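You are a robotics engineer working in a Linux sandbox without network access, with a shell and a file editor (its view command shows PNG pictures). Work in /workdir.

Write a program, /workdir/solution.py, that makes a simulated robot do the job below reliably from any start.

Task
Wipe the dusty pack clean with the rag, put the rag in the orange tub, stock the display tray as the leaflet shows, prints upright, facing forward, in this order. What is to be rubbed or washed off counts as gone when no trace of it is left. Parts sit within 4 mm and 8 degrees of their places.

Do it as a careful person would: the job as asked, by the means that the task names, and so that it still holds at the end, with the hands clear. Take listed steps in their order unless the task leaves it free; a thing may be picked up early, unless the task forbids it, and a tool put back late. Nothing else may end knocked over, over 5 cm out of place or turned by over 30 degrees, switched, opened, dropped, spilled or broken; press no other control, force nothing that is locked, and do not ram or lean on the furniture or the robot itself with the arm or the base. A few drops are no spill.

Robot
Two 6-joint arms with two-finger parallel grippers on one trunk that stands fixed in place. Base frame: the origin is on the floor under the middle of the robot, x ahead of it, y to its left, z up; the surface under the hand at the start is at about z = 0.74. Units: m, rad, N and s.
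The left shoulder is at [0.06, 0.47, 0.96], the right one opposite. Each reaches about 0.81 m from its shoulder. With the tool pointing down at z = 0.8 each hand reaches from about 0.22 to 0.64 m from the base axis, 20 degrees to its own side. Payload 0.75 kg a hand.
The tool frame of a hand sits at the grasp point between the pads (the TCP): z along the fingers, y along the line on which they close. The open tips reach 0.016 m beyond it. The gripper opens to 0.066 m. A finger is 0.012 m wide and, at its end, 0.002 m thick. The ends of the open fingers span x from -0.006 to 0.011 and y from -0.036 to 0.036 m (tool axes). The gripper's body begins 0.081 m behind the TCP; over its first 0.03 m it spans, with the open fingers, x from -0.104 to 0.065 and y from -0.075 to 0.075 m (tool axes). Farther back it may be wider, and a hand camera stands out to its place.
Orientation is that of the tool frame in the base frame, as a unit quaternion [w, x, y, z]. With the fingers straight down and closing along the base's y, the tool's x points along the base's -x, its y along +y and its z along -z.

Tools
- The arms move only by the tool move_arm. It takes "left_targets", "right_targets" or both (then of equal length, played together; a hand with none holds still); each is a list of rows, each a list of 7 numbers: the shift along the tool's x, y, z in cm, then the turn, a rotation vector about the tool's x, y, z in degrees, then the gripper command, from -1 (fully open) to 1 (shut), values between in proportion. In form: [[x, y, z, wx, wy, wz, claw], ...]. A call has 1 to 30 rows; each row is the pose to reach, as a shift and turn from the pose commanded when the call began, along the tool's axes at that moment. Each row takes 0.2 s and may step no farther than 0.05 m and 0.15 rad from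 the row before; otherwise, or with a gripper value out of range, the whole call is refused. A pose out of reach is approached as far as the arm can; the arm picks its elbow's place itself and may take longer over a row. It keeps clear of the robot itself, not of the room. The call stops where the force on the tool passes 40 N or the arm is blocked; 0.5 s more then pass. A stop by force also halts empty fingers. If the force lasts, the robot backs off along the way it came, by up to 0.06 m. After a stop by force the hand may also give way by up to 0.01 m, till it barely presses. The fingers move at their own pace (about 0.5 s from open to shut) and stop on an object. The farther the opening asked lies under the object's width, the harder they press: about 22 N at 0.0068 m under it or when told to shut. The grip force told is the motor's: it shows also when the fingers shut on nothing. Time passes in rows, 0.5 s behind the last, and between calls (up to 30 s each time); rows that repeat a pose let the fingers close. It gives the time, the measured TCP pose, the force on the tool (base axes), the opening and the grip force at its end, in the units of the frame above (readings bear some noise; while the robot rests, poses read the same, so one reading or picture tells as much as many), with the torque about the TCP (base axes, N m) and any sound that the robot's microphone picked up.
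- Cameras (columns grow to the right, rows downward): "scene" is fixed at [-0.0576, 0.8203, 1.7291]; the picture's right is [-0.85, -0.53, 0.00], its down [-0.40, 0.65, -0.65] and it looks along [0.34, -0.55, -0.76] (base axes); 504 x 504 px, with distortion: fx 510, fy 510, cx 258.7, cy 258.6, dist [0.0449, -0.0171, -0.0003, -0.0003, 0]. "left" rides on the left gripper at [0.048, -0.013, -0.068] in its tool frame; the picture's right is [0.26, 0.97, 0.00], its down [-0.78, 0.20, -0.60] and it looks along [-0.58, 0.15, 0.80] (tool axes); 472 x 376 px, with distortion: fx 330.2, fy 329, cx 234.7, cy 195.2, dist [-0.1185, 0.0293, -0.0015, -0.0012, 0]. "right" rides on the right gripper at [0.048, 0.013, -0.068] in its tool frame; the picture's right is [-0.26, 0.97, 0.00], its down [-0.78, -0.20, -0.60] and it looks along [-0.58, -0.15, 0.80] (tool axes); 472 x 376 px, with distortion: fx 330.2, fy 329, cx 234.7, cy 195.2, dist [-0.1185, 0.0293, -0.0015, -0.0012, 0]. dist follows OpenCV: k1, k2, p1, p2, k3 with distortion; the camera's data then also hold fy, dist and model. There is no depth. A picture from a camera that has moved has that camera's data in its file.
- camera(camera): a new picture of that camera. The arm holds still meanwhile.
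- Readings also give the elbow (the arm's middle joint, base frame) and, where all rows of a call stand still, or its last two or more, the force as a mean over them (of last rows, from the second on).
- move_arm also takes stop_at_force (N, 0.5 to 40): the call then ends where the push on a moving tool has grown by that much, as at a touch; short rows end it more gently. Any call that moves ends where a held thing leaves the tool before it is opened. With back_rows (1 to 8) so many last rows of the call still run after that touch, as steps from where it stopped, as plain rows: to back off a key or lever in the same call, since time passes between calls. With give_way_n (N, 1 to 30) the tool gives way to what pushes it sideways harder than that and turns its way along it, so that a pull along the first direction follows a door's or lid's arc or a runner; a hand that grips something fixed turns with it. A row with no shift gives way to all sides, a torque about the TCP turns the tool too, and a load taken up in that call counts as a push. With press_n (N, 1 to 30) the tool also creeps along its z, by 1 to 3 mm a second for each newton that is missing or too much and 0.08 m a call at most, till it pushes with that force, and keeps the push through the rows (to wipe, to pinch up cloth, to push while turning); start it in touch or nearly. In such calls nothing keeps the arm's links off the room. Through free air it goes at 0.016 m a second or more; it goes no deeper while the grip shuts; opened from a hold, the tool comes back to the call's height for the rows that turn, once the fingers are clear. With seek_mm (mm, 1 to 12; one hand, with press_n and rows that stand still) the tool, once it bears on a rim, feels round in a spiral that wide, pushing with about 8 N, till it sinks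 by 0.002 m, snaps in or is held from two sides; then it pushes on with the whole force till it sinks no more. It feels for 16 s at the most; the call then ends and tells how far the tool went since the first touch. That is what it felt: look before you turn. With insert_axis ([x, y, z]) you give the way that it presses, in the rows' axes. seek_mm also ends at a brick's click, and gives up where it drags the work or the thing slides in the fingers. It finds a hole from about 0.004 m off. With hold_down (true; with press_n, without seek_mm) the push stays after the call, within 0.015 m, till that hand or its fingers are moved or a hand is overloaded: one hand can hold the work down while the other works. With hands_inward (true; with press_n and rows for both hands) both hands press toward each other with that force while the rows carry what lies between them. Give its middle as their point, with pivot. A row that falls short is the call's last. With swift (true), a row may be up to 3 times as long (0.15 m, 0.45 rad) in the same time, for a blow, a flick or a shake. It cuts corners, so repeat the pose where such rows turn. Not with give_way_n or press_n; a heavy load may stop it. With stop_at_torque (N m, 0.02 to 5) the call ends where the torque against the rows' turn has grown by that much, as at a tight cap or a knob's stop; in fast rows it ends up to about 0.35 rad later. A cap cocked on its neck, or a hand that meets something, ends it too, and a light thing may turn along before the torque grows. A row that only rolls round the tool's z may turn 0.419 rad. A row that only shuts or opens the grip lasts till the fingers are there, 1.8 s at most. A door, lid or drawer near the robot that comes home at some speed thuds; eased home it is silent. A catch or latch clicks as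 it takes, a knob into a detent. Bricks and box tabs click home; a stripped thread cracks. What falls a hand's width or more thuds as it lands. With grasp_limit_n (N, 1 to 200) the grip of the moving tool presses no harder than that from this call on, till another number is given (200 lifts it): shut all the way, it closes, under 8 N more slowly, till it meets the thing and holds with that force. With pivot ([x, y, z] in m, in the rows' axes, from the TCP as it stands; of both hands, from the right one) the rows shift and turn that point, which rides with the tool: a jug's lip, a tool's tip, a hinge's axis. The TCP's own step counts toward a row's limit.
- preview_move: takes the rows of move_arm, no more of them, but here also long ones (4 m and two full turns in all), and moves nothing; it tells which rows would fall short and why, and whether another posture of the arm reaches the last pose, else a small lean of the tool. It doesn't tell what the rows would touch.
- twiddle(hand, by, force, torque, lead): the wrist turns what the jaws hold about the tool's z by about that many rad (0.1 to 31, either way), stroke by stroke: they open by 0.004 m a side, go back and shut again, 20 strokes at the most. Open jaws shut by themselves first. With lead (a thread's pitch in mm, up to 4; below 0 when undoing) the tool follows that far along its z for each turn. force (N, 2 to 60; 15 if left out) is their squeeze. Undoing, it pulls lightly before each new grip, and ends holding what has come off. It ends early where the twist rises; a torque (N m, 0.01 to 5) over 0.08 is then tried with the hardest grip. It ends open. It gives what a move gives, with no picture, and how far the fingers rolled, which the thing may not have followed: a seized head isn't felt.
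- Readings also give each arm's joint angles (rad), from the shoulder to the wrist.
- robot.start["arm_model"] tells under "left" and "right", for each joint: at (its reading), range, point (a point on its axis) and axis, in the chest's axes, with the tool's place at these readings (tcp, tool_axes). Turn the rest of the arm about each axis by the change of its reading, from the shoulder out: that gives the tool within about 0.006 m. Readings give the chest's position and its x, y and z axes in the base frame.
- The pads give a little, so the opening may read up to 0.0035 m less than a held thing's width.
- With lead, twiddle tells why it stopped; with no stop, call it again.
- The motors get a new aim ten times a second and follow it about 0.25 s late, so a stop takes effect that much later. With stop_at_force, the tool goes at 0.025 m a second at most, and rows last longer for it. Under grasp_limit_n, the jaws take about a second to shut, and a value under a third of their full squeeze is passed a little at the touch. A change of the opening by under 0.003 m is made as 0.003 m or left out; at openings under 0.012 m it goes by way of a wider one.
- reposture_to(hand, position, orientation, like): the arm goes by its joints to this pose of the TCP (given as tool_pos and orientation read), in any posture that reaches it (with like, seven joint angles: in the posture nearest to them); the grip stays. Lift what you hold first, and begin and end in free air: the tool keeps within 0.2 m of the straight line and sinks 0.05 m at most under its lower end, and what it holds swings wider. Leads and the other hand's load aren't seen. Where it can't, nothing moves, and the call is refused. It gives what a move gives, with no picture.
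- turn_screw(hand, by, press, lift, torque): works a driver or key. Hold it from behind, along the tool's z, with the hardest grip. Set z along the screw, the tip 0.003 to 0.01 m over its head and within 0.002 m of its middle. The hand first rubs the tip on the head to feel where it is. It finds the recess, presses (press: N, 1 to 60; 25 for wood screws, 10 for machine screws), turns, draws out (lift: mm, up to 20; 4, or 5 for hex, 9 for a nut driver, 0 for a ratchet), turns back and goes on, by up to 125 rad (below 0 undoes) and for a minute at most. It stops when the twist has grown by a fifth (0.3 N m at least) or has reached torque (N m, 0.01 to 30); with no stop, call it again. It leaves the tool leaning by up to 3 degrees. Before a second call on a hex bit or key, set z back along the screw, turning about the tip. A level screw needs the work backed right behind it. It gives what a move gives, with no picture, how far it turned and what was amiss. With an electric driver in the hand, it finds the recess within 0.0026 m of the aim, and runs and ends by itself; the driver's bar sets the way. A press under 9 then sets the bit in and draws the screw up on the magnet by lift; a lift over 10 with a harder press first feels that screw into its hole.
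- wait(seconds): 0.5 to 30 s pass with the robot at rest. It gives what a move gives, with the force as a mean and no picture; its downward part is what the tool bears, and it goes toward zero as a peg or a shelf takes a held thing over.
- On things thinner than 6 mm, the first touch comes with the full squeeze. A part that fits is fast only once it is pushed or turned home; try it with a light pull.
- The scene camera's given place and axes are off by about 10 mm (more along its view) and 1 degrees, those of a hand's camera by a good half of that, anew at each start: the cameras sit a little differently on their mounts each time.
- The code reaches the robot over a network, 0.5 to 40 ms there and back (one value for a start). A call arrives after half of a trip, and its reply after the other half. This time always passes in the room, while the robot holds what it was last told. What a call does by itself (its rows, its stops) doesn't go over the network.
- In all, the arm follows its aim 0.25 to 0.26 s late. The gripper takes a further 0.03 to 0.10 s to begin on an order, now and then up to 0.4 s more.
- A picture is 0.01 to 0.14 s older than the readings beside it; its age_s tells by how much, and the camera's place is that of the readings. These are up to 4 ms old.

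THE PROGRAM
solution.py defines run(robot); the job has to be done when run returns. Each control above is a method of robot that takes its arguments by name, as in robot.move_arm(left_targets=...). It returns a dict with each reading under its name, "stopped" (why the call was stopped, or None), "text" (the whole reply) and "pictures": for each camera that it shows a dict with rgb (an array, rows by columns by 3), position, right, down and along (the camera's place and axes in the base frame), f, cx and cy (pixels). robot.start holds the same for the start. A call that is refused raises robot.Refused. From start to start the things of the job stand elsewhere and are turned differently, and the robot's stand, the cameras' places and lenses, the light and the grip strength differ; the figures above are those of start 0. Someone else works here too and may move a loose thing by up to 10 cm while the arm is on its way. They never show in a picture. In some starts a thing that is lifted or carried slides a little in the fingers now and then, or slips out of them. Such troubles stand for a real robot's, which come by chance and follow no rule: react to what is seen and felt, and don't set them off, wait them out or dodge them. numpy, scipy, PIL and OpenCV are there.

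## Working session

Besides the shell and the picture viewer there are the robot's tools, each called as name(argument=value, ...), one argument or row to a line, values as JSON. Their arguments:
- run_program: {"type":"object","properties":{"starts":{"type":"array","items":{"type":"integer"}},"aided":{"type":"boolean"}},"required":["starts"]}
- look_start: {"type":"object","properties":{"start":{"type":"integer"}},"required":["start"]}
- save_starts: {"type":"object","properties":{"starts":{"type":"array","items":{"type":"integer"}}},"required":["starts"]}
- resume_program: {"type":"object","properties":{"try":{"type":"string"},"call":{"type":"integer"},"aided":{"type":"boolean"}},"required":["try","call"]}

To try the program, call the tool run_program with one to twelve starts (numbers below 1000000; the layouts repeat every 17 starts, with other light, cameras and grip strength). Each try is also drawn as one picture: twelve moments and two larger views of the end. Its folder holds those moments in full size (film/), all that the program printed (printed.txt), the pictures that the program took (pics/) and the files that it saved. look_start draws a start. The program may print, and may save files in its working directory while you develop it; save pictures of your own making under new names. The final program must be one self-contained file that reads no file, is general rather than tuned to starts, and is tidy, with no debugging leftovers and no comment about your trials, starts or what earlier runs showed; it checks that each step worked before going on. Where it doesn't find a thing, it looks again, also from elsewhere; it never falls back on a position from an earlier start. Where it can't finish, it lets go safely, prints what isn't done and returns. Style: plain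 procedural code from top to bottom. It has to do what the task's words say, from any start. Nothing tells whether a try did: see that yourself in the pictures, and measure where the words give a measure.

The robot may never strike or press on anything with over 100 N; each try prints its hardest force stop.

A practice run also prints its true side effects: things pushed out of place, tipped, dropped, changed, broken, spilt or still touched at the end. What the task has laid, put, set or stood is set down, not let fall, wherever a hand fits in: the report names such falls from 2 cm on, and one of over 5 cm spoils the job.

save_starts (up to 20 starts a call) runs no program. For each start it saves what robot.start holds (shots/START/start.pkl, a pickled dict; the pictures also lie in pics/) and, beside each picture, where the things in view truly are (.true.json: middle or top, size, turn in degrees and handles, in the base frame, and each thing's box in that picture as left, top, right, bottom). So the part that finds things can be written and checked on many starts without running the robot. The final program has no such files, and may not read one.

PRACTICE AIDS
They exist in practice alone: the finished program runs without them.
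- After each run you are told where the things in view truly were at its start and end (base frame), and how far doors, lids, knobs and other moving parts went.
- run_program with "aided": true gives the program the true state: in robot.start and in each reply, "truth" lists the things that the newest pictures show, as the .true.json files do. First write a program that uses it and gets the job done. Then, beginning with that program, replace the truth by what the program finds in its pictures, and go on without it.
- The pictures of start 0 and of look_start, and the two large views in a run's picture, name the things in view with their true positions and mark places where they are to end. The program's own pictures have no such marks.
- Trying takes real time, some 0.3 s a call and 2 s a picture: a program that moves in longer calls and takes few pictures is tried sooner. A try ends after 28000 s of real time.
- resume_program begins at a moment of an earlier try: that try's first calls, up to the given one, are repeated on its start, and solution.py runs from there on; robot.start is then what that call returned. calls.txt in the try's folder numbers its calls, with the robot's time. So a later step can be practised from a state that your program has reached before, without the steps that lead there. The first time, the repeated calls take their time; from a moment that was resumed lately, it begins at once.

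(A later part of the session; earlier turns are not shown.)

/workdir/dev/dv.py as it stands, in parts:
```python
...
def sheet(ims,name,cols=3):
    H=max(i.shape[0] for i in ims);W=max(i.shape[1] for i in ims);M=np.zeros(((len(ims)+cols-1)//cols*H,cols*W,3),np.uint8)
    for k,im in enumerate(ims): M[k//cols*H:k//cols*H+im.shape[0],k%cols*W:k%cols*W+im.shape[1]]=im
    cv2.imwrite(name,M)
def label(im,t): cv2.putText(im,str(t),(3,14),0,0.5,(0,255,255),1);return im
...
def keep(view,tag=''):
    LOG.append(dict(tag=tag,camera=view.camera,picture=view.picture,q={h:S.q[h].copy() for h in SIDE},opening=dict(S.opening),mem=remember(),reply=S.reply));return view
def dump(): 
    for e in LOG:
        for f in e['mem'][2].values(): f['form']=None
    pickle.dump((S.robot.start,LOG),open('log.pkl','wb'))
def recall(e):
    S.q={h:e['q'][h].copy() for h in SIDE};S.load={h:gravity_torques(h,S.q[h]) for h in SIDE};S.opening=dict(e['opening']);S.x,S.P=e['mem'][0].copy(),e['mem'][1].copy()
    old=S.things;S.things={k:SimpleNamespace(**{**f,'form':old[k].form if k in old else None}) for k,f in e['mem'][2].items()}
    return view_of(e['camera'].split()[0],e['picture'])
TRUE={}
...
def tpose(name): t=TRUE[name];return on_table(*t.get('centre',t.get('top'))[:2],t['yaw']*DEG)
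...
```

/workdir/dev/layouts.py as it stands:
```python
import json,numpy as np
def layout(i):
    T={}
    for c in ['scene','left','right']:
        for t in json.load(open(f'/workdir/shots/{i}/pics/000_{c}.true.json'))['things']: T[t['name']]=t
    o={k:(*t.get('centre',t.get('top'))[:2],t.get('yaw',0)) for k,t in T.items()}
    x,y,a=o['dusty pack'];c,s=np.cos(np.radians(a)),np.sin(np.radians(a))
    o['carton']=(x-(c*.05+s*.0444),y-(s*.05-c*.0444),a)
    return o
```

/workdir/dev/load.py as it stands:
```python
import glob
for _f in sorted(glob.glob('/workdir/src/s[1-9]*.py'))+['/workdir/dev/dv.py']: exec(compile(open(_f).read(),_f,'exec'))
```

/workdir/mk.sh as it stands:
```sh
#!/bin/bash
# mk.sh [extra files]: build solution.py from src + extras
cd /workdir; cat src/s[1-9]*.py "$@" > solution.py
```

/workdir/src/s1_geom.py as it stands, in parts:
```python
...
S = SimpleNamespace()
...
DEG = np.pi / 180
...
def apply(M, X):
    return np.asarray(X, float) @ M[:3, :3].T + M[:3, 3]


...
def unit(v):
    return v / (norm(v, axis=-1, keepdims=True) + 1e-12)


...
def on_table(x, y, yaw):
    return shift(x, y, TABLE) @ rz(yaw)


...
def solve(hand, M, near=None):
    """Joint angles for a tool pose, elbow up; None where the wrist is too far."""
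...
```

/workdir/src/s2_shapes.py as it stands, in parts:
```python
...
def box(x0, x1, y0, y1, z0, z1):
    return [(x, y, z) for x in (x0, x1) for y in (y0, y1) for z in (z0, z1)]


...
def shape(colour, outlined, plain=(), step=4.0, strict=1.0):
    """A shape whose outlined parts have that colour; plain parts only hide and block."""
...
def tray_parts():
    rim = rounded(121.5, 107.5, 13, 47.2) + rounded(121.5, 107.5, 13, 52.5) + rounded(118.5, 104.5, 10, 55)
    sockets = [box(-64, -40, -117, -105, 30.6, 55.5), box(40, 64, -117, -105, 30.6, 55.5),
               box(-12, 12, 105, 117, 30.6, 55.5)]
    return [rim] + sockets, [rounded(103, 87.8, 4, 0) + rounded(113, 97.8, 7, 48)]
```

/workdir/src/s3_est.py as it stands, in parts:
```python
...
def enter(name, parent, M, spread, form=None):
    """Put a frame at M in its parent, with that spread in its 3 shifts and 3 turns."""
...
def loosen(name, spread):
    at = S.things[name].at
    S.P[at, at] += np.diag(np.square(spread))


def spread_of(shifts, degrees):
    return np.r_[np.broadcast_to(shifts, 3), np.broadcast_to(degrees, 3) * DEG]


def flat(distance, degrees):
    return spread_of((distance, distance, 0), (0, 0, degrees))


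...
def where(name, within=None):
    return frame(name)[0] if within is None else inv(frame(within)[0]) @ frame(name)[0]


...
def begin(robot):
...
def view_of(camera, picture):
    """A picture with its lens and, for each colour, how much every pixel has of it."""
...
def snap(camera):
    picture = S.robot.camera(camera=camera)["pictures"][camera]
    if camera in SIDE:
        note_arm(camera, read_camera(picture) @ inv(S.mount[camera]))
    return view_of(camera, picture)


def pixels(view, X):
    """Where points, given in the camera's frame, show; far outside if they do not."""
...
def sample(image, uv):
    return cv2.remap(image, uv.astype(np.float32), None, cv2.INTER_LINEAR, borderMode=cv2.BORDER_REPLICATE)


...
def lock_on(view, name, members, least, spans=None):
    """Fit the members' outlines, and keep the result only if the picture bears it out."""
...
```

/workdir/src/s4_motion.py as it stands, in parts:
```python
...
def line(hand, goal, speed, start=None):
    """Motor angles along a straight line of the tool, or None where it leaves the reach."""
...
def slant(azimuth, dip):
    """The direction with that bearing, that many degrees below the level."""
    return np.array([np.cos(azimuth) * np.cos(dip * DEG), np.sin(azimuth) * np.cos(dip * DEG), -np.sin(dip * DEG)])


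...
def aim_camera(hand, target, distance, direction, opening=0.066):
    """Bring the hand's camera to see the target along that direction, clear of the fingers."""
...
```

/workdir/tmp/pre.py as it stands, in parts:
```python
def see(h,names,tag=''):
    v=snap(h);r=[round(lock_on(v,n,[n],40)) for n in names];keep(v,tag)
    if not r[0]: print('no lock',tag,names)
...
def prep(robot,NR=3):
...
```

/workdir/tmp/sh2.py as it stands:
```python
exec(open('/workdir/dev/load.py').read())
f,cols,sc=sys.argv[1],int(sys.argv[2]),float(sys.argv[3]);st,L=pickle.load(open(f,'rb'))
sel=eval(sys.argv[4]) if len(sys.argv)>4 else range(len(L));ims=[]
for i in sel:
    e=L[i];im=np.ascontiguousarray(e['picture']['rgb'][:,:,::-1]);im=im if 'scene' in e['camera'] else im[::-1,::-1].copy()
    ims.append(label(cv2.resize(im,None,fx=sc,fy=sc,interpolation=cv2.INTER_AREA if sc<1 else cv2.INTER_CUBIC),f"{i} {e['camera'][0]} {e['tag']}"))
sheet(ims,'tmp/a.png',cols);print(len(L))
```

View /workdir/tmp/a.png

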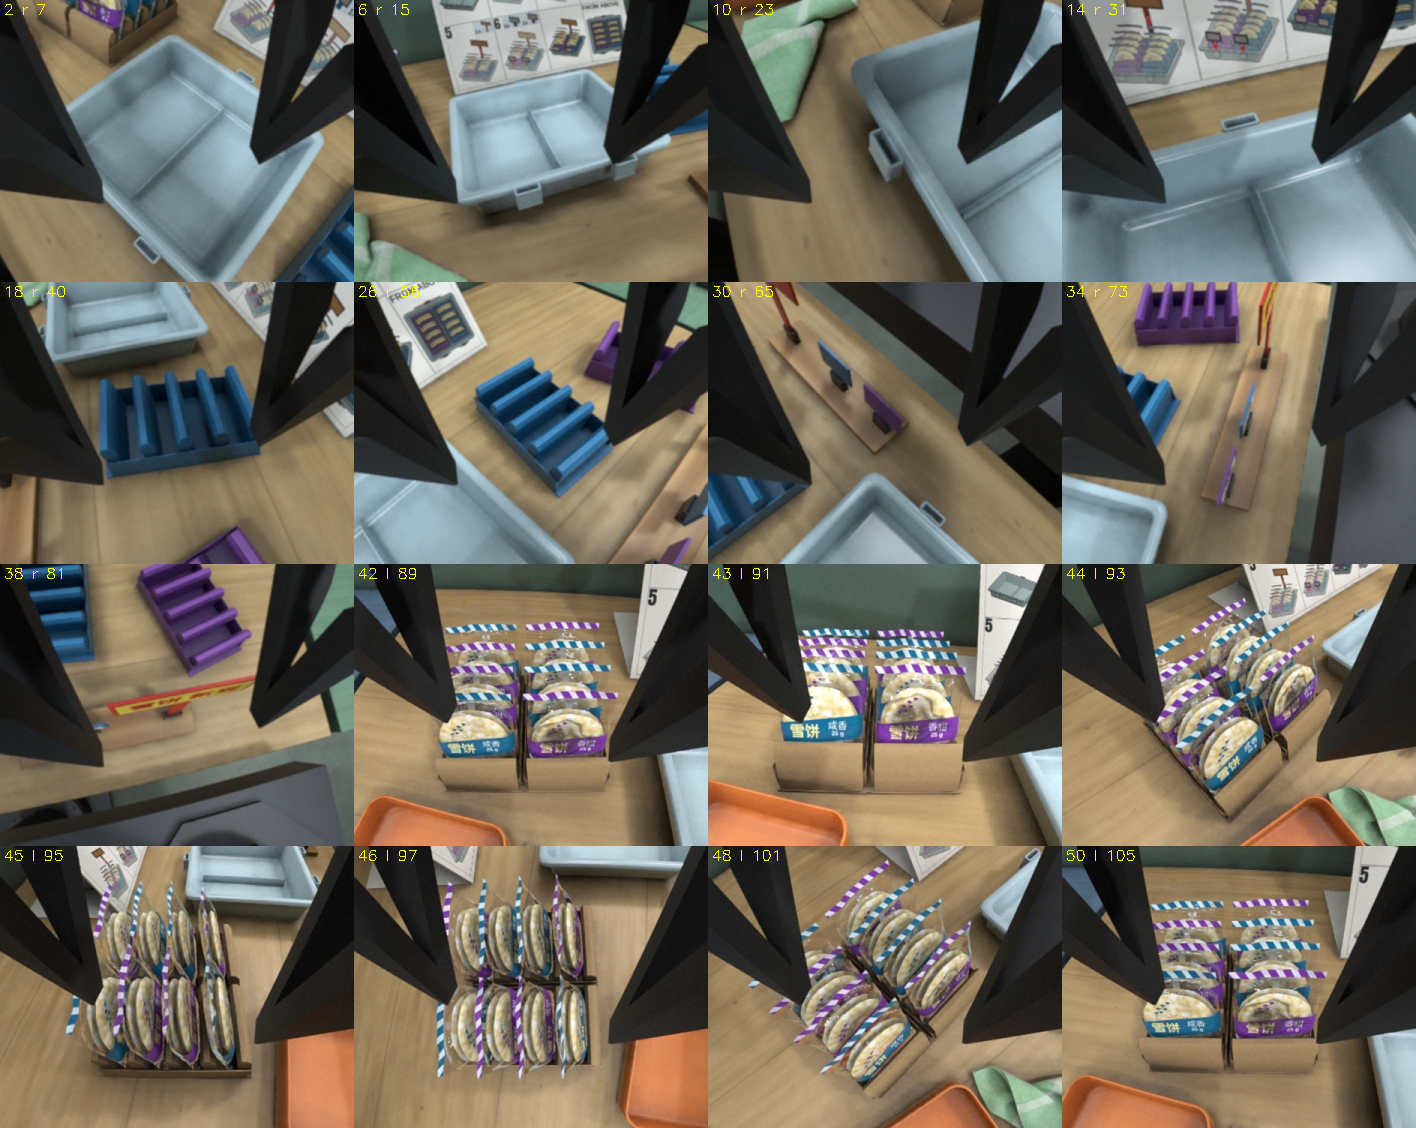

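```bash
cd /workdir; cat > tmp/v1.py <<'E'
exec(open('/workdir/dev/load.py').read())
st,L=pickle.load(open('runs/004_start1/log2.pkl','rb'))
def im(i): return L[i]['picture']['rgb'][::-1,::-1,::-1].copy()
a=cv2.resize(im(43)[110:290,200:380],None,fx=3,fy=3,interpolation=cv2.INTER_CUBIC)
ims=[a]
for s in (3,5):
    x=cv2.imread(f'shots/{s}/pics/000_scene.png');ims.append(cv2.resize(x[200:380,130:310],None,fx=3,fy=3,interpolation=cv2.INTER_CUBIC))
sheet(ims,'tmp/a.png',3)
exec(open('dev/layouts.py').read())
for i in range(17):
    o=layout(i);print(i,' | '.join(f"{k[:6]} {o[k][0]:.2f} {o[k][1]:.2f} {o[k][2]:.0f}" for k in('tub','rag','carton','display tray','blue rack','purple rack','purple price ticket','red sign') if k in o))
E
python3 tmp/v1.py
```

```text
0 carton 0.51 0.18 -88 | displa 0.44 -0.08 -83 | blue r 0.49 -0.31 -105 | purple 0.47 -0.57 -155 | purple 0.32 -0.27 -104 | red si 0.27 -0.46 -104
1 tub 0.30 0.27 -93 | rag 0.28 0.11 0 | carton 0.51 0.19 -82 | displa 0.42 -0.09 -86 | blue r 0.47 -0.32 86 | purple 0.42 -0.51 107 | purple 0.28 -0.26 -90 | red si 0.28 -0.45 -90
2 tub 0.31 0.32 -86 | rag 0.28 0.16 0 | carton 0.50 0.22 -91 | displa 0.44 -0.04 -98 | blue r 0.48 -0.25 -87 | purple 0.55 -0.49 -155 | purple 0.26 -0.27 -86 | red si 0.28 -0.46 -86
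3 tub 0.32 0.22 -91 | rag 0.28 0.06 0 | carton 0.52 0.12 -89 | displa 0.43 -0.12 -90 | blue r 0.46 -0.37 134 | purple 0.59 -0.56 102 | purple 0.25 -0.34 -80 | red si 0.28 -0.52 -80
4 tub 0.36 0.28 -87 | rag 0.33 0.11 0 | carton 0.55 0.16 -96 | displa 0.47 -0.10 -90 | blue r 0.57 -0.33 -178 | purple 0.53 -0.56 -108 | purple 0.35 -0.27 -106 | red si 0.30 -0.46 -106
5 tub 0.40 0.40 -99 | rag 0.38 0.21 0 | carton 0.60 0.27 -90 | displa 0.52 0.01 -82 | blue r 0.60 -0.22 -98 | purple 0.59 -0.42 168 | purple 0.35 -0.23 -78 | red si 0.40 -0.41 -78
6 tub 0.31 0.36 -99 | rag 0.28 0.16 0 | carton 0.51 0.22 -91 | displa 0.46 -0.07 -91 | blue r 0.45 -0.27 -95 | purple 0.46 -0.45 105 | purple 0.28 -0.15 -90 | red si 0.28 -0.34 -90
7 tub 0.41 0.27 -90 | rag 0.38 0.11 0 | carton 0.61 0.20 -96 | displa 0.47 -0.11 -90 | blue r 0.55 -0.36 -100 | purple 0.63 -0.51 -103 | purple 0.40 -0.29 -90 | red si 0.40 -0.48 -90
8 tub 0.35 0.31 -100 | rag 0.33 0.11 0 | carton 0.56 0.16 -86 | displa 0.50 -0.10 -98 | blue r 0.56 -0.35 -87 | purple 0.57 -0.54 -49 | purple 0.35 -0.33 -103 | red si 0.31 -0.51 -103
9 tub 0.29 0.27 -95 | rag 0.28 0.06 0 | carton 0.51 0.12 -90 | displa 0.36 -0.15 -179 | blue r 0.47 -0.42 84 | purple 0.48 -0.60 52 | purple 0.25 -0.34 -84 | red si 0.27 -0.53 -84
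10 rag 0.28 0.06 0 | carton 0.51 0.12 -83 | displa 0.46 -0.15 -96 | blue r 0.43 -0.40 -91 | purple 0.59 -0.59 110 | purple 0.25 -0.37 -80 | red si 0.28 -0.56 -80
11 tub 0.41 0.43 -93 | rag 0.38 0.21 0 | carton 0.60 0.28 -85 | displa 0.56 -0.01 -90 | blue r 0.66 -0.23 -102 | purple 0.64 -0.41 -27 | purple 0.38 -0.23 -80
12 tub 0.30 0.32 -97 | rag 0.28 0.11 0 | carton 0.50 0.20 -93 | displa 0.46 -0.09 -86 | blue r 0.47 -0.29 -91 | purple 0.53 -0.45 -15 | purple 0.29 -0.26 -80 | red si 0.33 -0.45 -80
13 rag 0.33 0.11 0 | carton 0.56 0.20 -93 | displa 0.44 -0.09 -90 | blue r 0.55 -0.29 -95 | purple 0.61 -0.47 118 | purple 0.34 -0.30 -76 | red si 0.39 -0.48 -76
14 tub 0.31 0.33 -94 | rag 0.28 0.16 0 | carton 0.51 0.21 -86 | displa 0.44 -0.06 -93 | blue r 0.48 -0.27 -77 | purple 0.47 -0.48 -179 | purple 0.31 -0.28 -99 | red si 0.28 -0.47 -99
15 tub 0.41 0.27 -86 | rag 0.38 0.06 0 | carton 0.60 0.15 -91 | displa 0.56 -0.18 -91 | blue r 0.57 -0.37 -90 | purple 0.68 -0.49 95 | purple 0.36 -0.37 -70 | red si 0.42 -0.55 -70
16 tub 0.40 0.39 -86 | rag 0.38 0.21 0 | carton 0.61 0.24 -86 | displa 0.52 0.00 -90 | blue r 0.60 -0.20 -76 | purple 0.70 -0.39 166 | purple 0.39 -0.20 -100 | red si 0.36 -0.38 -100
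```

View /workdir/tmp/a.png

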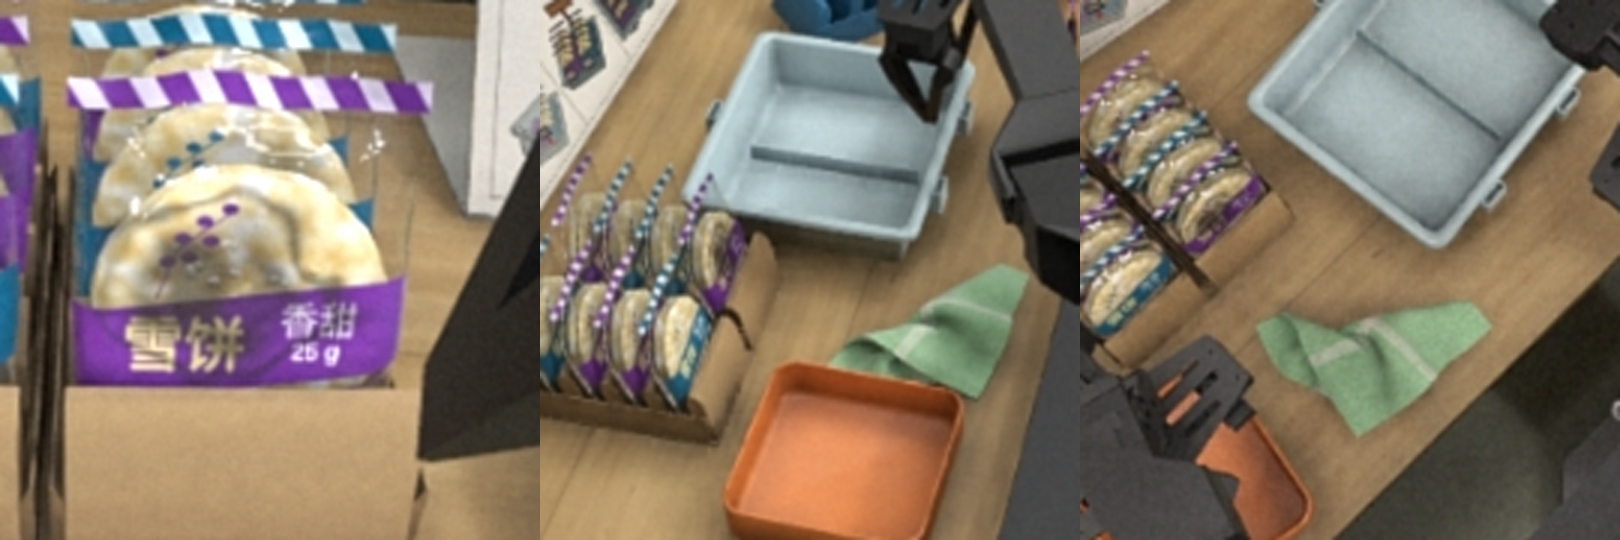

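```bash
cd /workdir; cat > tmp/e7.py <<'E'

def run(robot):
    try:
        prep(robot)
        S.things['sign'].known=False
        t=TRUE['blue price ticket'];c=np.array(t['centre'])
        enter('sign',None,tpose('red sign'),flat(.001,.5),shape('red',[box(-65,65,-2,2,0,165),box(-220,0,-2,2,0,75)]))
        for az,dip,d in((0,35,.17),(25,45,.17),(-20,50,.16),(50,30,.17),(180,40,.17),(150,55,.16)):
            if aim_camera('right',c-(0,0,.015),d,slant(az*DEG,dip)): keep(snap('right'),f't {az} {dip}')
        c=np.array(TRUE['red sign']['centre'])
        for az,dip,d in((0,30,.24),(30,40,.24),(180,35,.22)):
            if aim_camera('right',c,d,slant(az*DEG,dip)): keep(snap('right'),f's {az} {dip}')
        c=apply(where('tray'),(.052,-.111,.055))
        for az,dip,d in((0,85,.14),(90,80,.14),(30,60,.14),(120,65,.14)):
            if aim_camera('right',c,d,slant(az*DEG,dip)): see('right',['tray'],f'k {az} {dip}')
        c=np.array(TRUE['rag']['centre'])
        for az,dip,d in((0,85,.25),(-50,50,.22),(-110,45,.22),(0,45,.22),(170,55,.22)):
            if aim_camera('left',c,d,slant(az*DEG,dip)): keep(snap('left'),f'r {az} {dip}')
        c=np.array([.66,-.08,.86])
        for az,dip,d in((0,45,.42),(30,50,.4),(60,40,.4)):
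            if aim_camera('right',c,d,slant(az*DEG,dip)): keep(snap('right'),f'L {az} {dip}')
    finally: dump()
E
./mk.sh dev/dv.py tmp/pre.py tmp/e7.py
```

```text
(no output)
```

run_program(
  starts=[1],
  aided=true,
)

```text
start 1: the program ran to its end; ended at 103 s after 52 calls; force stops 0; side effects: none; picture: runs/010_start1/film.png
truly, at the start (base frame, m): rag middle [0.282, 0.112, 0.752], its own corners [[0.368, 0.166, 0.747], [0.309, 0.109, 0.743], [0.225, 0.022, 0.743], [0.238, 0.169, 0.743]], 50% lying open; dusty pack middle [0.472, 0.136, 0.804], turned -82.0 degrees; tub top [0.303, 0.267, 0.744], turned -93.0 degrees; display tray middle [0.422, -0.094, 0.767], turned -86.0 degrees; purple rack middle [0.423, -0.511, 0.767], turned 107.0 degrees; new sweet cracker pack middle [0.493, 0.24, 0.804], turned -82.0 degrees; new sweet cracker pack middle [0.528, 0.245, 0.804], turned -82.0 degrees; new sweet cracker pack middle [0.578, 0.151, 0.804], turned -82.0 degrees; purple price ticket middle [0.276, -0.261, 0.785], turned -90.0 degrees; blue rack middle [0.466, -0.318, 0.767], turned 86.0 degrees; new salted cracker pack middle [0.457, 0.235, 0.804], turned -82.0 degrees; new salted cracker pack middle [0.507, 0.141, 0.804], turned -82.0 degrees; new salted cracker pack middle [0.543, 0.146, 0.804], turned -82.0 degrees; new salted cracker pack middle [0.564, 0.25, 0.804], turned -82.0 degrees; blue price ticket middle [0.276, -0.341, 0.785], turned -90.0 degrees; red sign middle [0.279, -0.451, 0.83], turned -90.0 degrees
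truly, at the end (base frame, m): rag middle [0.282, 0.112, 0.752], its own corners [[0.368, 0.166, 0.747], [0.309, 0.109, 0.743], [0.225, 0.022, 0.743], [0.238, 0.169, 0.743]], 50% lying open; dusty pack middle [0.472, 0.136, 0.804], turned -82.0 degrees; tub top [0.303, 0.267, 0.744], turned -93.0 degrees; display tray middle [0.422, -0.094, 0.767], turned -86.0 degrees; purple rack middle [0.423, -0.511, 0.767], turned 107.0 degrees; new sweet cracker pack middle [0.493, 0.24, 0.804], turned -82.0 degrees; new sweet cracker pack middle [0.528, 0.245, 0.804], turned -82.0 degrees; new sweet cracker pack middle [0.578, 0.151, 0.804], turned -82.0 degrees; purple price ticket middle [0.276, -0.261, 0.785], turned -90.0 degrees; blue rack middle [0.466, -0.318, 0.767], turned 86.0 degrees; new salted cracker pack middle [0.457, 0.235, 0.804], turned -82.0 degrees; new salted cracker pack middle [0.507, 0.141, 0.804], turned -82.0 degrees; new salted cracker pack middle [0.543, 0.146, 0.804], turned -82.0 degrees; new salted cracker pack middle [0.564, 0.25, 0.804], turned -82.0 degrees; blue price ticket middle [0.276, -0.341, 0.785], turned -90.0 degrees; red sign middle [0.279, -0.451, 0.83], turned -90.0 degrees
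no lock k 0 85 ['tray']
no lock k 90 80 ['tray']
```

```bash
cd /workdir; python3 tmp/sh2.py runs/010_start1/log.pkl 4 0.85 "range(8,min(32,len(L)))"
```

```text
23
```

View /workdir/tmp/a.png

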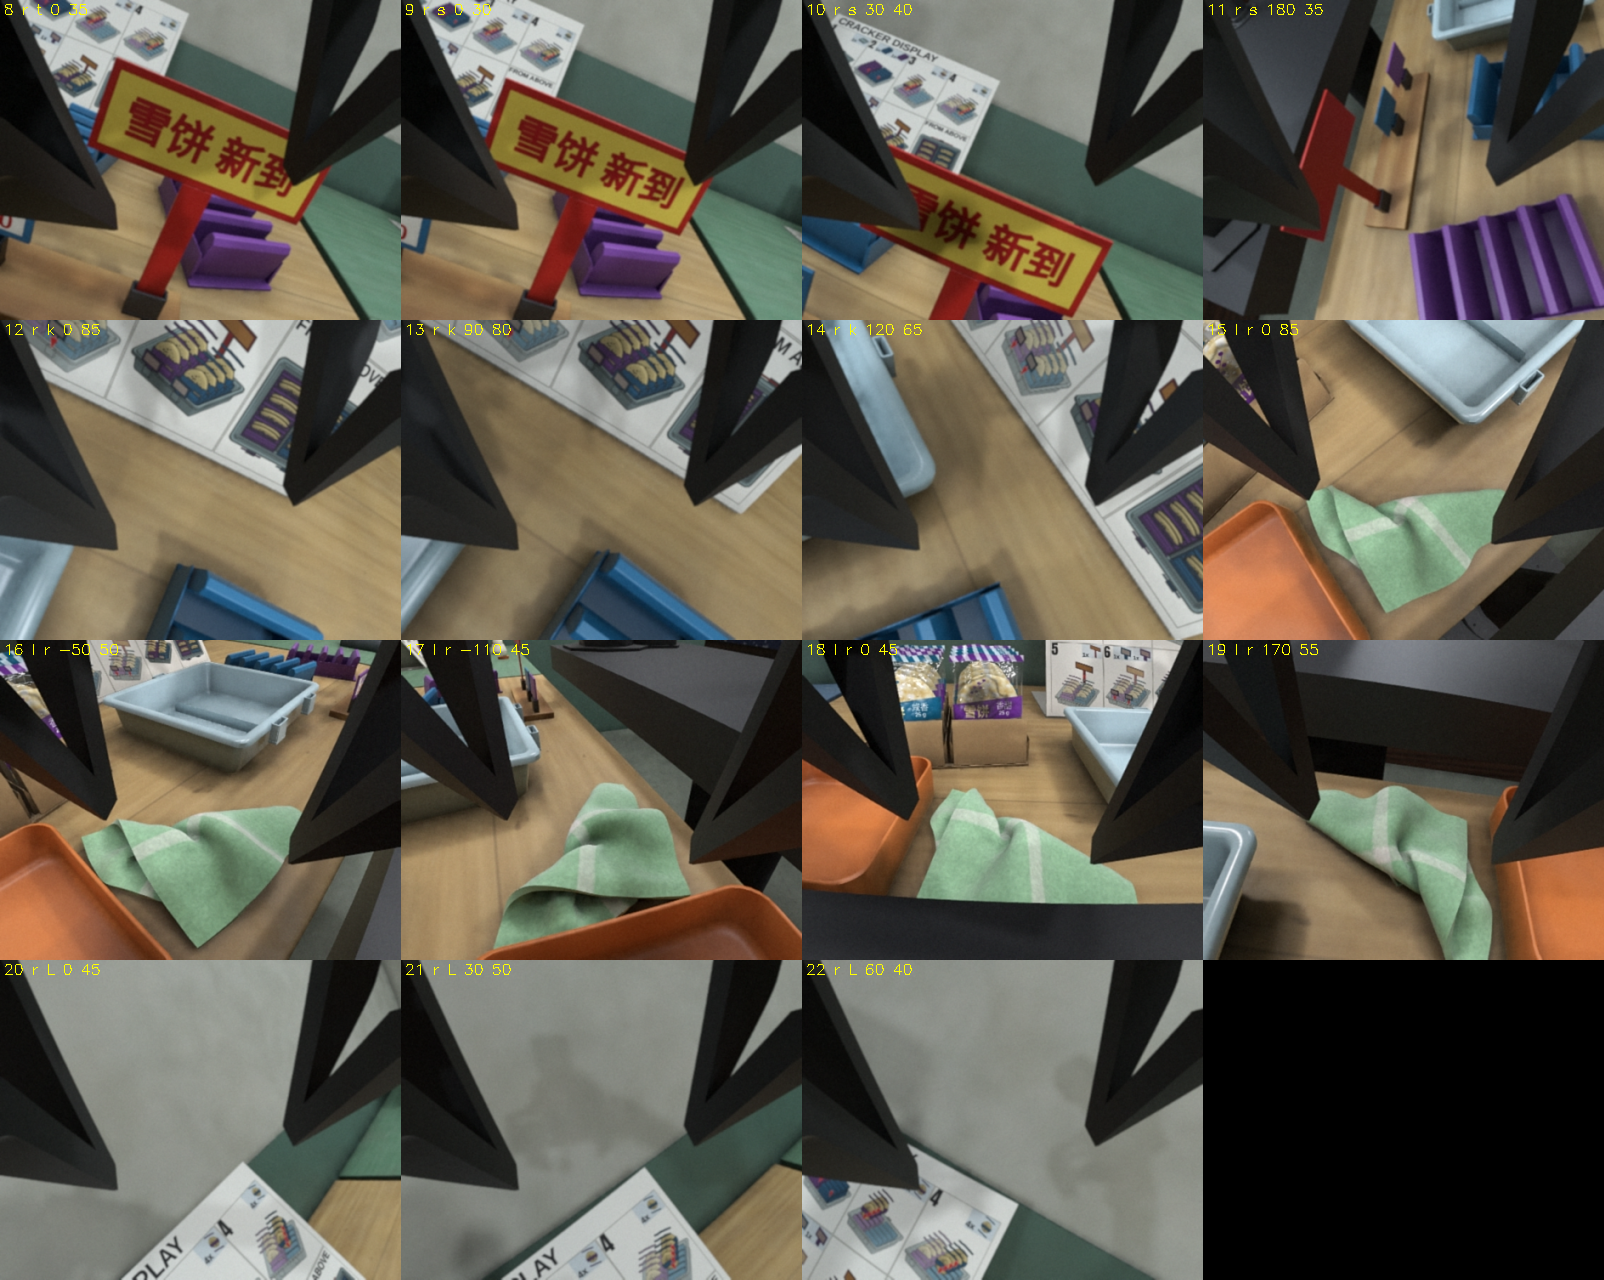

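```bash
cd /workdir; sed -n 18,36p runs/010_start1/calls.txt | cut -c1-260; python3 - <<'E'
import pickle,numpy as np
st,L=pickle.load(open('runs/010_start1/log.pkl','rb'))
for i in (3,8,9): print(i,L[i]['tag'],L[i]['reply']['text'][:900],'\n', [k for k in L[i]['reply']])
E
```

```text
18 32.7 s camera
19 39.4 s move_arm
20 40.9 s move_arm
21 40.9 s camera
22 42.3 s move_arm
23 42.3 s camera
24 43.2 s move_arm
25 45.3 s move_arm
26 45.3 s camera
27 51.5 s move_arm
28 51.5 s camera
29 57.1 s move_arm
30 57.1 s camera
31 58.7 s move_arm
32 58.7 s camera
33 61.1 s move_arm
34 61.1 s camera
35 63.7 s move_arm
36 63.7 s camera
3 cal t: 15.1
left_tool_pos: [0.3113, 0.1684, 1.0988]
left_orientation: [-0.007, 0.002, 1.0, 0.007]
left_force: [-1.1, 0.6, 0.0]
left_ft_torque: [0.0, -0.03, 0.0]
left_opening: 0.066
left_grip_force: 0.0
left_joint angles: [0.874, 0.14, 0.0, 1.265, 0.002, 1.756, 0.871]
left_elbow: [0.124, 0.3931, 1.2489]
right_tool_pos: [0.3469, -0.5071, 0.9356]
right_orientation: [-0.03, -0.214, 0.976, -0.031]
right_force: [1.5, -0.1, -0.3]
right_ft_torque: [-0.01, 0.0, 0.04]
right_opening: 0.066
right_grip_force: 0.0
right_joint angles: [-0.075, -0.108, 0.0, 2.128, -0.084, 1.166, -0.473]
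right_elbow: [0.0869, -0.4719, 1.2649]
right joints allow a turn about the tool's z of: [3.491, -2.443]
chest position: [-0.0001, 0.0001, 0.9599]
chest axes: [[1.0, 0.0, 0.0], [0.0, 1.0, 0.0], [0.0, 0.0, 1.0]] 
 ['stopped', 'text', 't', 'left_tool_pos', 'left_orientation', 'left_force', 'left_ft_torque', 'left_opening', 'left_grip_force', 'left_joint angles', 'left_elbow', 'right_tool_pos', 'right_orientation', 'right_force', 'right_ft_torque', 'right_opening', 'right_grip_force', 'right_joint angles', 'right_elbow', "right joints allow a turn about the tool's z of", 'chest position', 'chest axes', 'truth', 'pictures']
8 t 0 35 t: 40.9
left_tool_pos: [0.328, 0.0291, 0.9386]
left_orientation: [0.178, 0.441, 0.872, -0.119]
left_force: [0.9, -1.7, -0.6]
left_ft_torque: [0.0, -0.01, 0.01]
left_opening: 0.066
left_grip_force: 0.1
left_joint angles: [1.018, 0.323, 0.0, 1.607, 0.023, 0.78, 0.07]
left_elbow: [0.14, 0.3409, 1.226]
right_tool_pos: [0.2279, -0.4503, 0.8909]
right_orientation: [0.257, -0.161, 0.919, -0.251]
right_force: [0.9, 0.9, 0.1]
right_ft_torque: [-0.02, 0.04, -0.02]
right_opening: 0.066
right_grip_force: 0.0
right_joint angles: [1.028, -0.545, 0.0, 2.882, -0.871, 1.065, 1.227]
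right_elbow: [0.0059, -0.5591, 1.2479]
right hand out of reach, approached as far as the arm can: row 5 (row 5: the arm would meet the robot's body; short by 0.003 m and 0.035 rad)
right joints allow a turn about the tool's z of: [0.0, -0.349]
chest position: [-0.0001, 0.0001, 0.9599]
chest axes: [[1.0, 0.0, 0.0], [0.0, 1.0, 0 
 ['stopped', 'text', 't', 'left_tool_pos', 'left_orientation', 'left_force', 'left_ft_torque', 'left_opening', 'left_grip_force', 'left_joint angles', 'left_elbow', 'right_tool_pos', 'right_orientation', 'right_force', 'right_ft_torque', 'right_opening', 'right_grip_force', 'right_joint angles', 'right_elbow', 'right hand out of reach, approached as far as the arm can', "right joints allow a turn about the tool's z of", 'chest position', 'chest axes', 'truth', 'pictures']
9 s 0 30 t: 42.3
left_tool_pos: [0.3279, 0.0291, 0.9387]
left_orientation: [0.179, 0.44, 0.872, -0.119]
left_force: [0.8, -1.3, 0.0]
left_ft_torque: [0.04, 0.05, -0.01]
left_opening: 0.066
left_grip_force: 0.0
left_joint angles: [1.018, 0.323, 0.0, 1.607, 0.023, 0.78, 0.07]
left_elbow: [0.14, 0.3409, 1.226]
right_tool_pos: [0.2222, -0.454, 0.9021]
right_orientation: [0.268, -0.159, 0.916, -0.254]
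right_force: [1.2, 0.1, 0.0]
right_ft_torque: [0.01, 0.0, 0.08]
right_opening: 0.066
right_grip_force: 0.0
right_joint angles: [1.086, -0.628, 0.0, 2.887, -0.843, 1.152, 1.208]
right_elbow: [0.0, -0.583, 1.2381]
right hand out of reach, approached as far as the arm can: row 2 (row 2: the arm would meet the robot's body; short by 0.011 m and 0.035 rad)
right joints allow a turn about the tool's z of: [0.698, 0.0]
chest position: [-0.0001, 0.0001, 0.9599]
chest axes: [[1.0, 0.0, 0.0], [0.0, 1.0, 0.0], [0.0 
 ['stopped', 'text', 't', 'left_tool_pos', 'left_orientation', 'left_force', 'left_ft_torque', 'left_opening', 'left_grip_force', 'left_joint angles', 'left_elbow', 'right_tool_pos', 'right_orientation', 'right_force', 'right_ft_torque', 'right_opening', 'right_grip_force', 'right_joint angles', 'right_elbow', 'right hand out of reach, approached as far as the arm can', "right joints allow a turn about the tool's z of", 'chest position', 'chest axes', 'truth', 'pictures']
```

```bash
cd /workdir; cat > tmp/v2.py <<'E'
exec(open('/workdir/dev/load.py').read())
def ray(v,u):
    p=v.picture;K=np.array([[p['f'],0,p['cx']],[0,p['fy'],p['cy']],[0,0,1]]);n=cv2.undistortPoints(np.array([[u]],float),K,np.array(p['dist']))[0,0]
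    C=where(v.camera);return C[:3,3],C[:3,:3]@np.r_[n,1]
def at(v,u,z):
    e,r=ray(v,u);return e+r*(z-e[2])/r[2]
st=pickle.load(open('shots/0/start.pkl','rb'));begin(SimpleNamespace(start=st));v=view_of('scene',st['pictures']['scene'])
for z in (.833,):
    for u in ((216,461),(330,275),(450,108),(262,425),(362,425),(300,390),(352,453),(424,478),(388,427)): print(u,at(v,u,z).round(3))
for u in ((2,278),(235,420),(440,100),(255,66)): print('table',u,at(v,u,.74).round(3))
ims=[]
for s in (0,3,5,9,11,15,4,16):
    x=cv2.imread(f'shots/{s}/pics/000_scene.png');ims.append(label(cv2.resize(x[20:320,60:420],None,fx=1.1,fy=1.1),s))
sheet(ims,'tmp/a.png',4)
E
python3 tmp/v2.py
```

```text
(216, 461) [0.17 0.6  0.83]
(330, 275) [0.18 0.13 0.83]
(450, 108) [ 0.17 -0.65  0.83]
(262, 425) [0.13 0.5  0.83]
(362, 425) [-0.02  0.41  0.83]
(300, 390) [0.11 0.41 0.83]
(352, 453) [-0.03  0.46  0.83]
(424, 478) [-0.14  0.44  0.83]
(388, 427) [-0.06  0.39  0.83]
table (2, 278) [0.89 0.49 0.74]
table (235, 420) [0.2  0.49 0.74]
table (440, 100) [ 0.23 -0.83  0.74]
table (255, 66) [ 0.9  -0.69  0.74]
```

View /workdir/tmp/a.png

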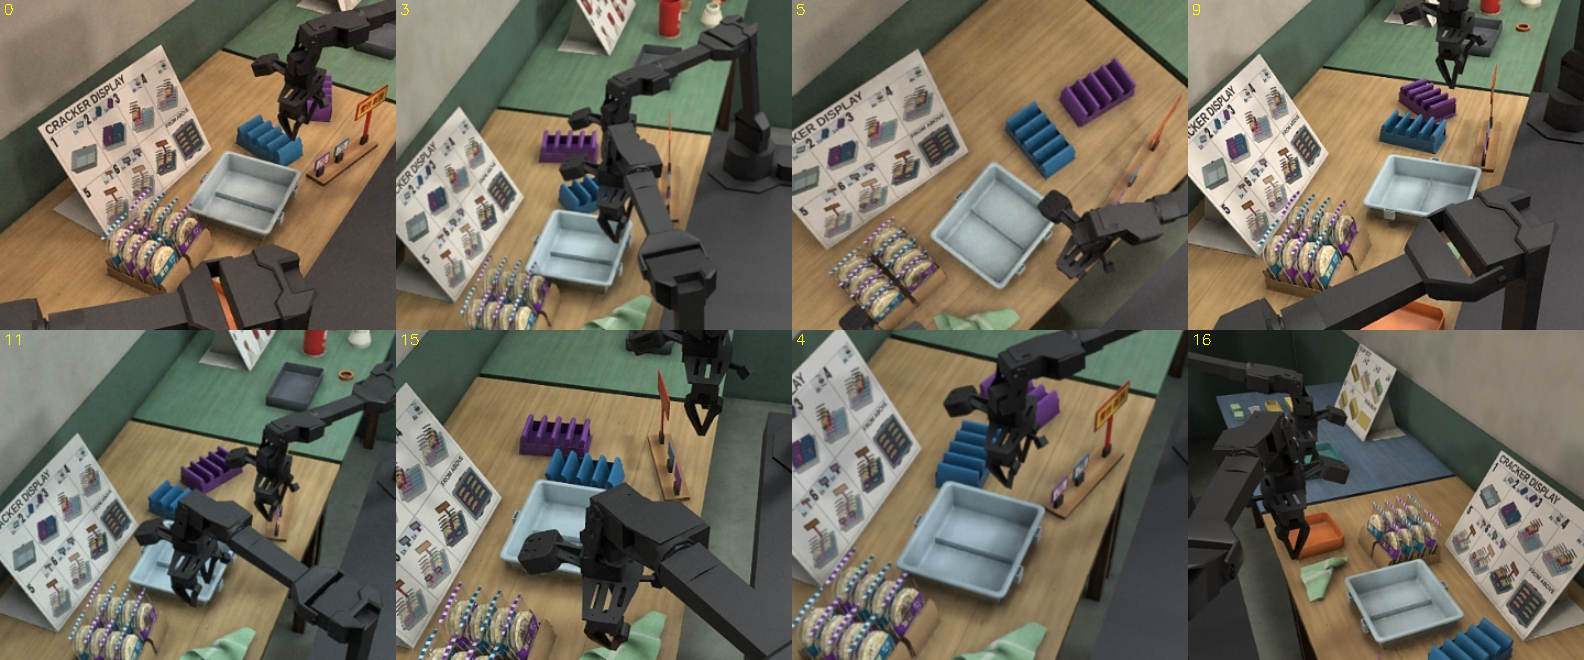

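```bash
cd /workdir; cat >> dev/dv.py <<'E'
def ray(v,u,rot=False):
    p=v.picture;u=np.array(u,float)
    if rot: u=v.size-1-u
    K=np.array([[p['f'],0,p['cx']],[0,p['fy'],p['cy']],[0,0,1]]);n=cv2.undistortPoints(u[None,None],K,np.array(p['dist']))[0,0]
    C=where(v.camera);return C[:3,3],C[:3,:3]@np.r_[n,1]
def at_z(v,u,z,rot=False):
    e,r=ray(v,u,rot);return e+r*(z-e[2])/r[2]
def tri(rays):
    A=sum(np.eye(3)-np.outer(unit(r),unit(r)) for e,r in rays);return np.linalg.solve(A,sum((np.eye(3)-np.outer(unit(r),unit(r)))@e for e,r in rays))
E
cat > tmp/v3.py <<'E'
exec(open('/workdir/dev/load.py').read())
st,L=pickle.load(open('runs/010_start1/log.pkl','rb'));begin(SimpleNamespace(start=st))
def R(i,x,y): 
    k=i-8;return ray(recall(L[i]),((x-401*(k%4))/.85,(y-320*(k//4))/.85),True)
print('top right',tri([R(20,245,1163),R(21,646,1168),R(22,1017,1204),R(10,999,81)])*1000)
for i,x,y in((13,740,513),(13,420,340),(12,290,500),(12,10,360),(14,930,330),(14,1180,630),(18,1047,713)):
    e,r=R(i,x,y);print(i,(e+r*(.74-e[2])/r[2])*1000)
ims=[]
for i in (4,5,6,7): ims.append(label(cv2.resize(L[i]['picture']['rgb'][::-1,::-1,::-1].copy(),None,fx=.8,fy=.8),i))
sheet(ims,'tmp/a.png',4)
st,L=pickle.load(open('runs/004_start1/log2.pkl','rb'))
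def crop(i,c,n=45,f=5): 
    v=recall(L[i]);u=pixels(v,apply(inv(where(v.camera)),c)).astype(int);im=cv2.copyMakeBorder(v.picture['rgb'],99,99,99,99,0)[u[1]+99-n:u[1]+99+n,u[0]+99-n:u[0]+99+n]
    return label(cv2.resize(im[::-1,::-1,::-1].copy(),None,fx=f,fy=f,interpolation=cv2.INTER_CUBIC),i)
T=on_table(.422,-.094,-86*DEG)
ims=[crop(i,(.276,-.261,.785),50,3.2) for i in (27,28,29,31,32)]+[crop(i,apply(T,(-.052,-.111,.055)),32,5) for i in (8,9,10,11)]+[crop(14,apply(T,(0,.111,.055)),32,5)]
sheet(ims,'tmp/a.png',5)
E
python3 tmp/v3.py
```

```text
top right [ 808.16 -365.6  1004.22]
13 [ 674.3  -382.07  740.  ]
13 [626.75 -39.17 740.  ]
12 [ 666.16 -369.45  740.  ]
12 [646.43 -85.05 740.  ]
14 [601.65  -4.29 740.  ]
14 [ 673.52 -378.94  740.  ]
18 [662.4  34.4 740. ]
```

View /workdir/tmp/a.png

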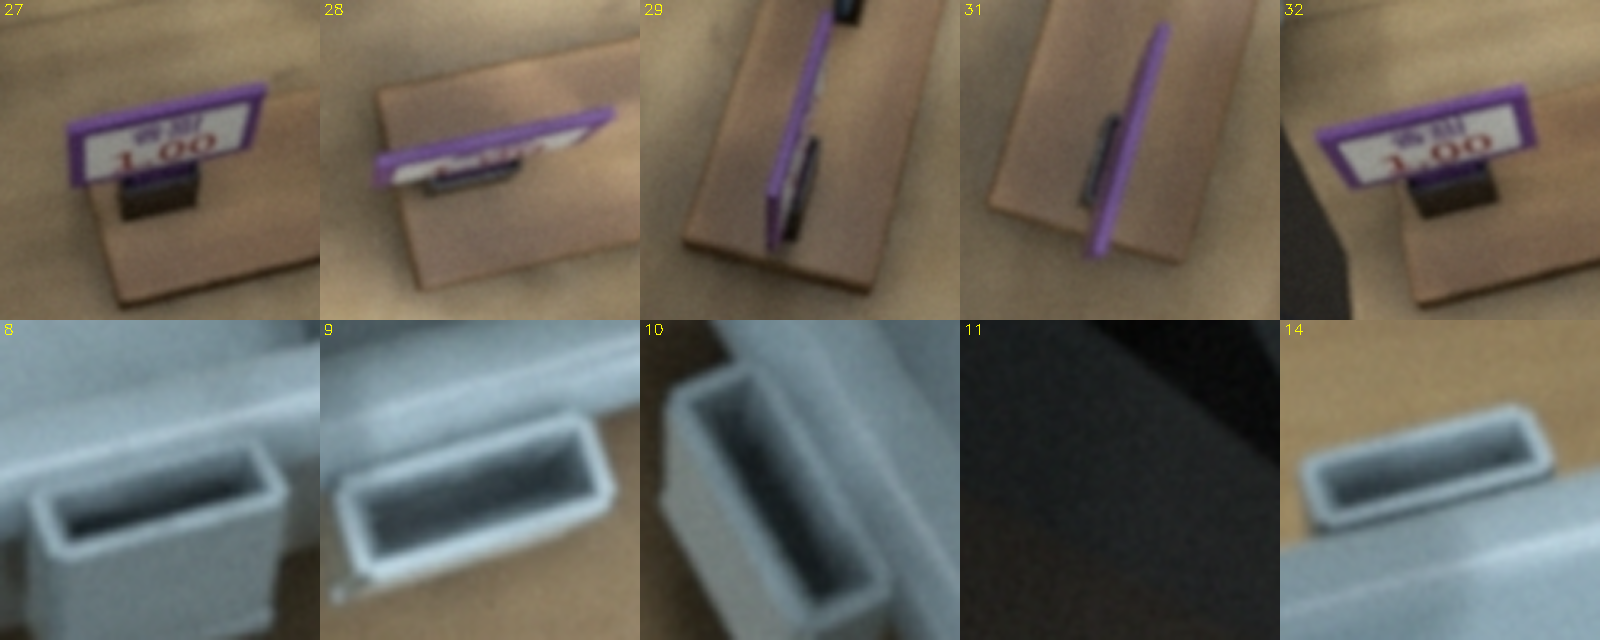

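```bash
cd /workdir; cat > tmp/v4.py <<'E'
exec(open('/workdir/dev/load.py').read())
st,L=pickle.load(open('runs/004_start1/log2.pkl','rb'));begin(SimpleNamespace(start=st))
ims=[];form=shape('grey',*tray_parts())
for i,cx,cy in((8,-52,-112),(9,-52,-112),(10,-52,-112),(12,52,-112),(13,0,112),(14,0,112),(15,0,112),(7,52,-112)):
    v=recall(L[i]);S.things['tray'].form=form
    for n,t in S.things.items(): t.known=n=='tray' or 'finger' in n
    loosen('tray',spread_of(.001,.3));r=lock_on(v,'tray',['tray'],20,[5,3,3,3])
    gy,gx=np.mgrid[12:-12:-.1,-18:18:.1];X=np.stack([gx+cx,gy+cy,np.full(gx.shape,55.)],-1)/1000
    im=sample(v.rgb,pixels(v,apply(where('tray',v.camera),X)))[:,:,::-1].astype(np.uint8).copy()
    for k in range(-12,13,2): cv2.line(im,(0,120-k*10),(8 if k else 16,120-k*10),(0,255,255));cv2.line(im,(180+k*10,239),(180+k*10,231 if k else 222),(0,255,255))
    g=im[:,130:230].mean((1,2));h=im[110:130].mean((0,2))
    pk=lambda g,o,s:[round(o+s*k*.1,1) for k in range(8,len(g)-8) if g[k]==g[k-8:k+9].max() and g[k]>g[max(k-25,0):k+25].min()+20]
    print(i,round(r),'y peaks',pk(g,cy+12,-1),'x peaks',pk(h,-18,1),apply(inv(where('tray')),where(v.camera)[:3,3]).round(2))
    ims.append(label(im,i))
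sheet(ims,'tmp/a.png',4)
E
python3 tmp/v4.py
```

```text
8 100 y peaks [-106.0, -117.5] x peaks [-12.0, 11.2] [-0.09 -0.21  0.18]
9 53 y peaks [-103.1, -108.5, -116.7] x peaks [-12.0, 11.3] [-0.09 -0.12  0.2 ]
10 75 y peaks [-103.7, -108.6, -117.1] x peaks [-11.3, 11.9] [-0.   -0.15  0.18]
12 39 y peaks [-103.4, -105.0, -108.6, -116.7] x peaks [-12.1, 11.3] [ 0.02 -0.13  0.2 ]
13 75 y peaks [] x peaks [-11.9] [ 0.1  -0.15  0.18]
14 37 y peaks [115.6, 107.5] x peaks [-12.0, 11.5] [-0.03  0.01  0.18]
15 41 y peaks [] x peaks [] [ 0.17 -0.14  0.26]
7 144 y peaks [-118.7] x peaks [-11.3, 12.3] [ 0.08 -0.31  0.2 ]
```

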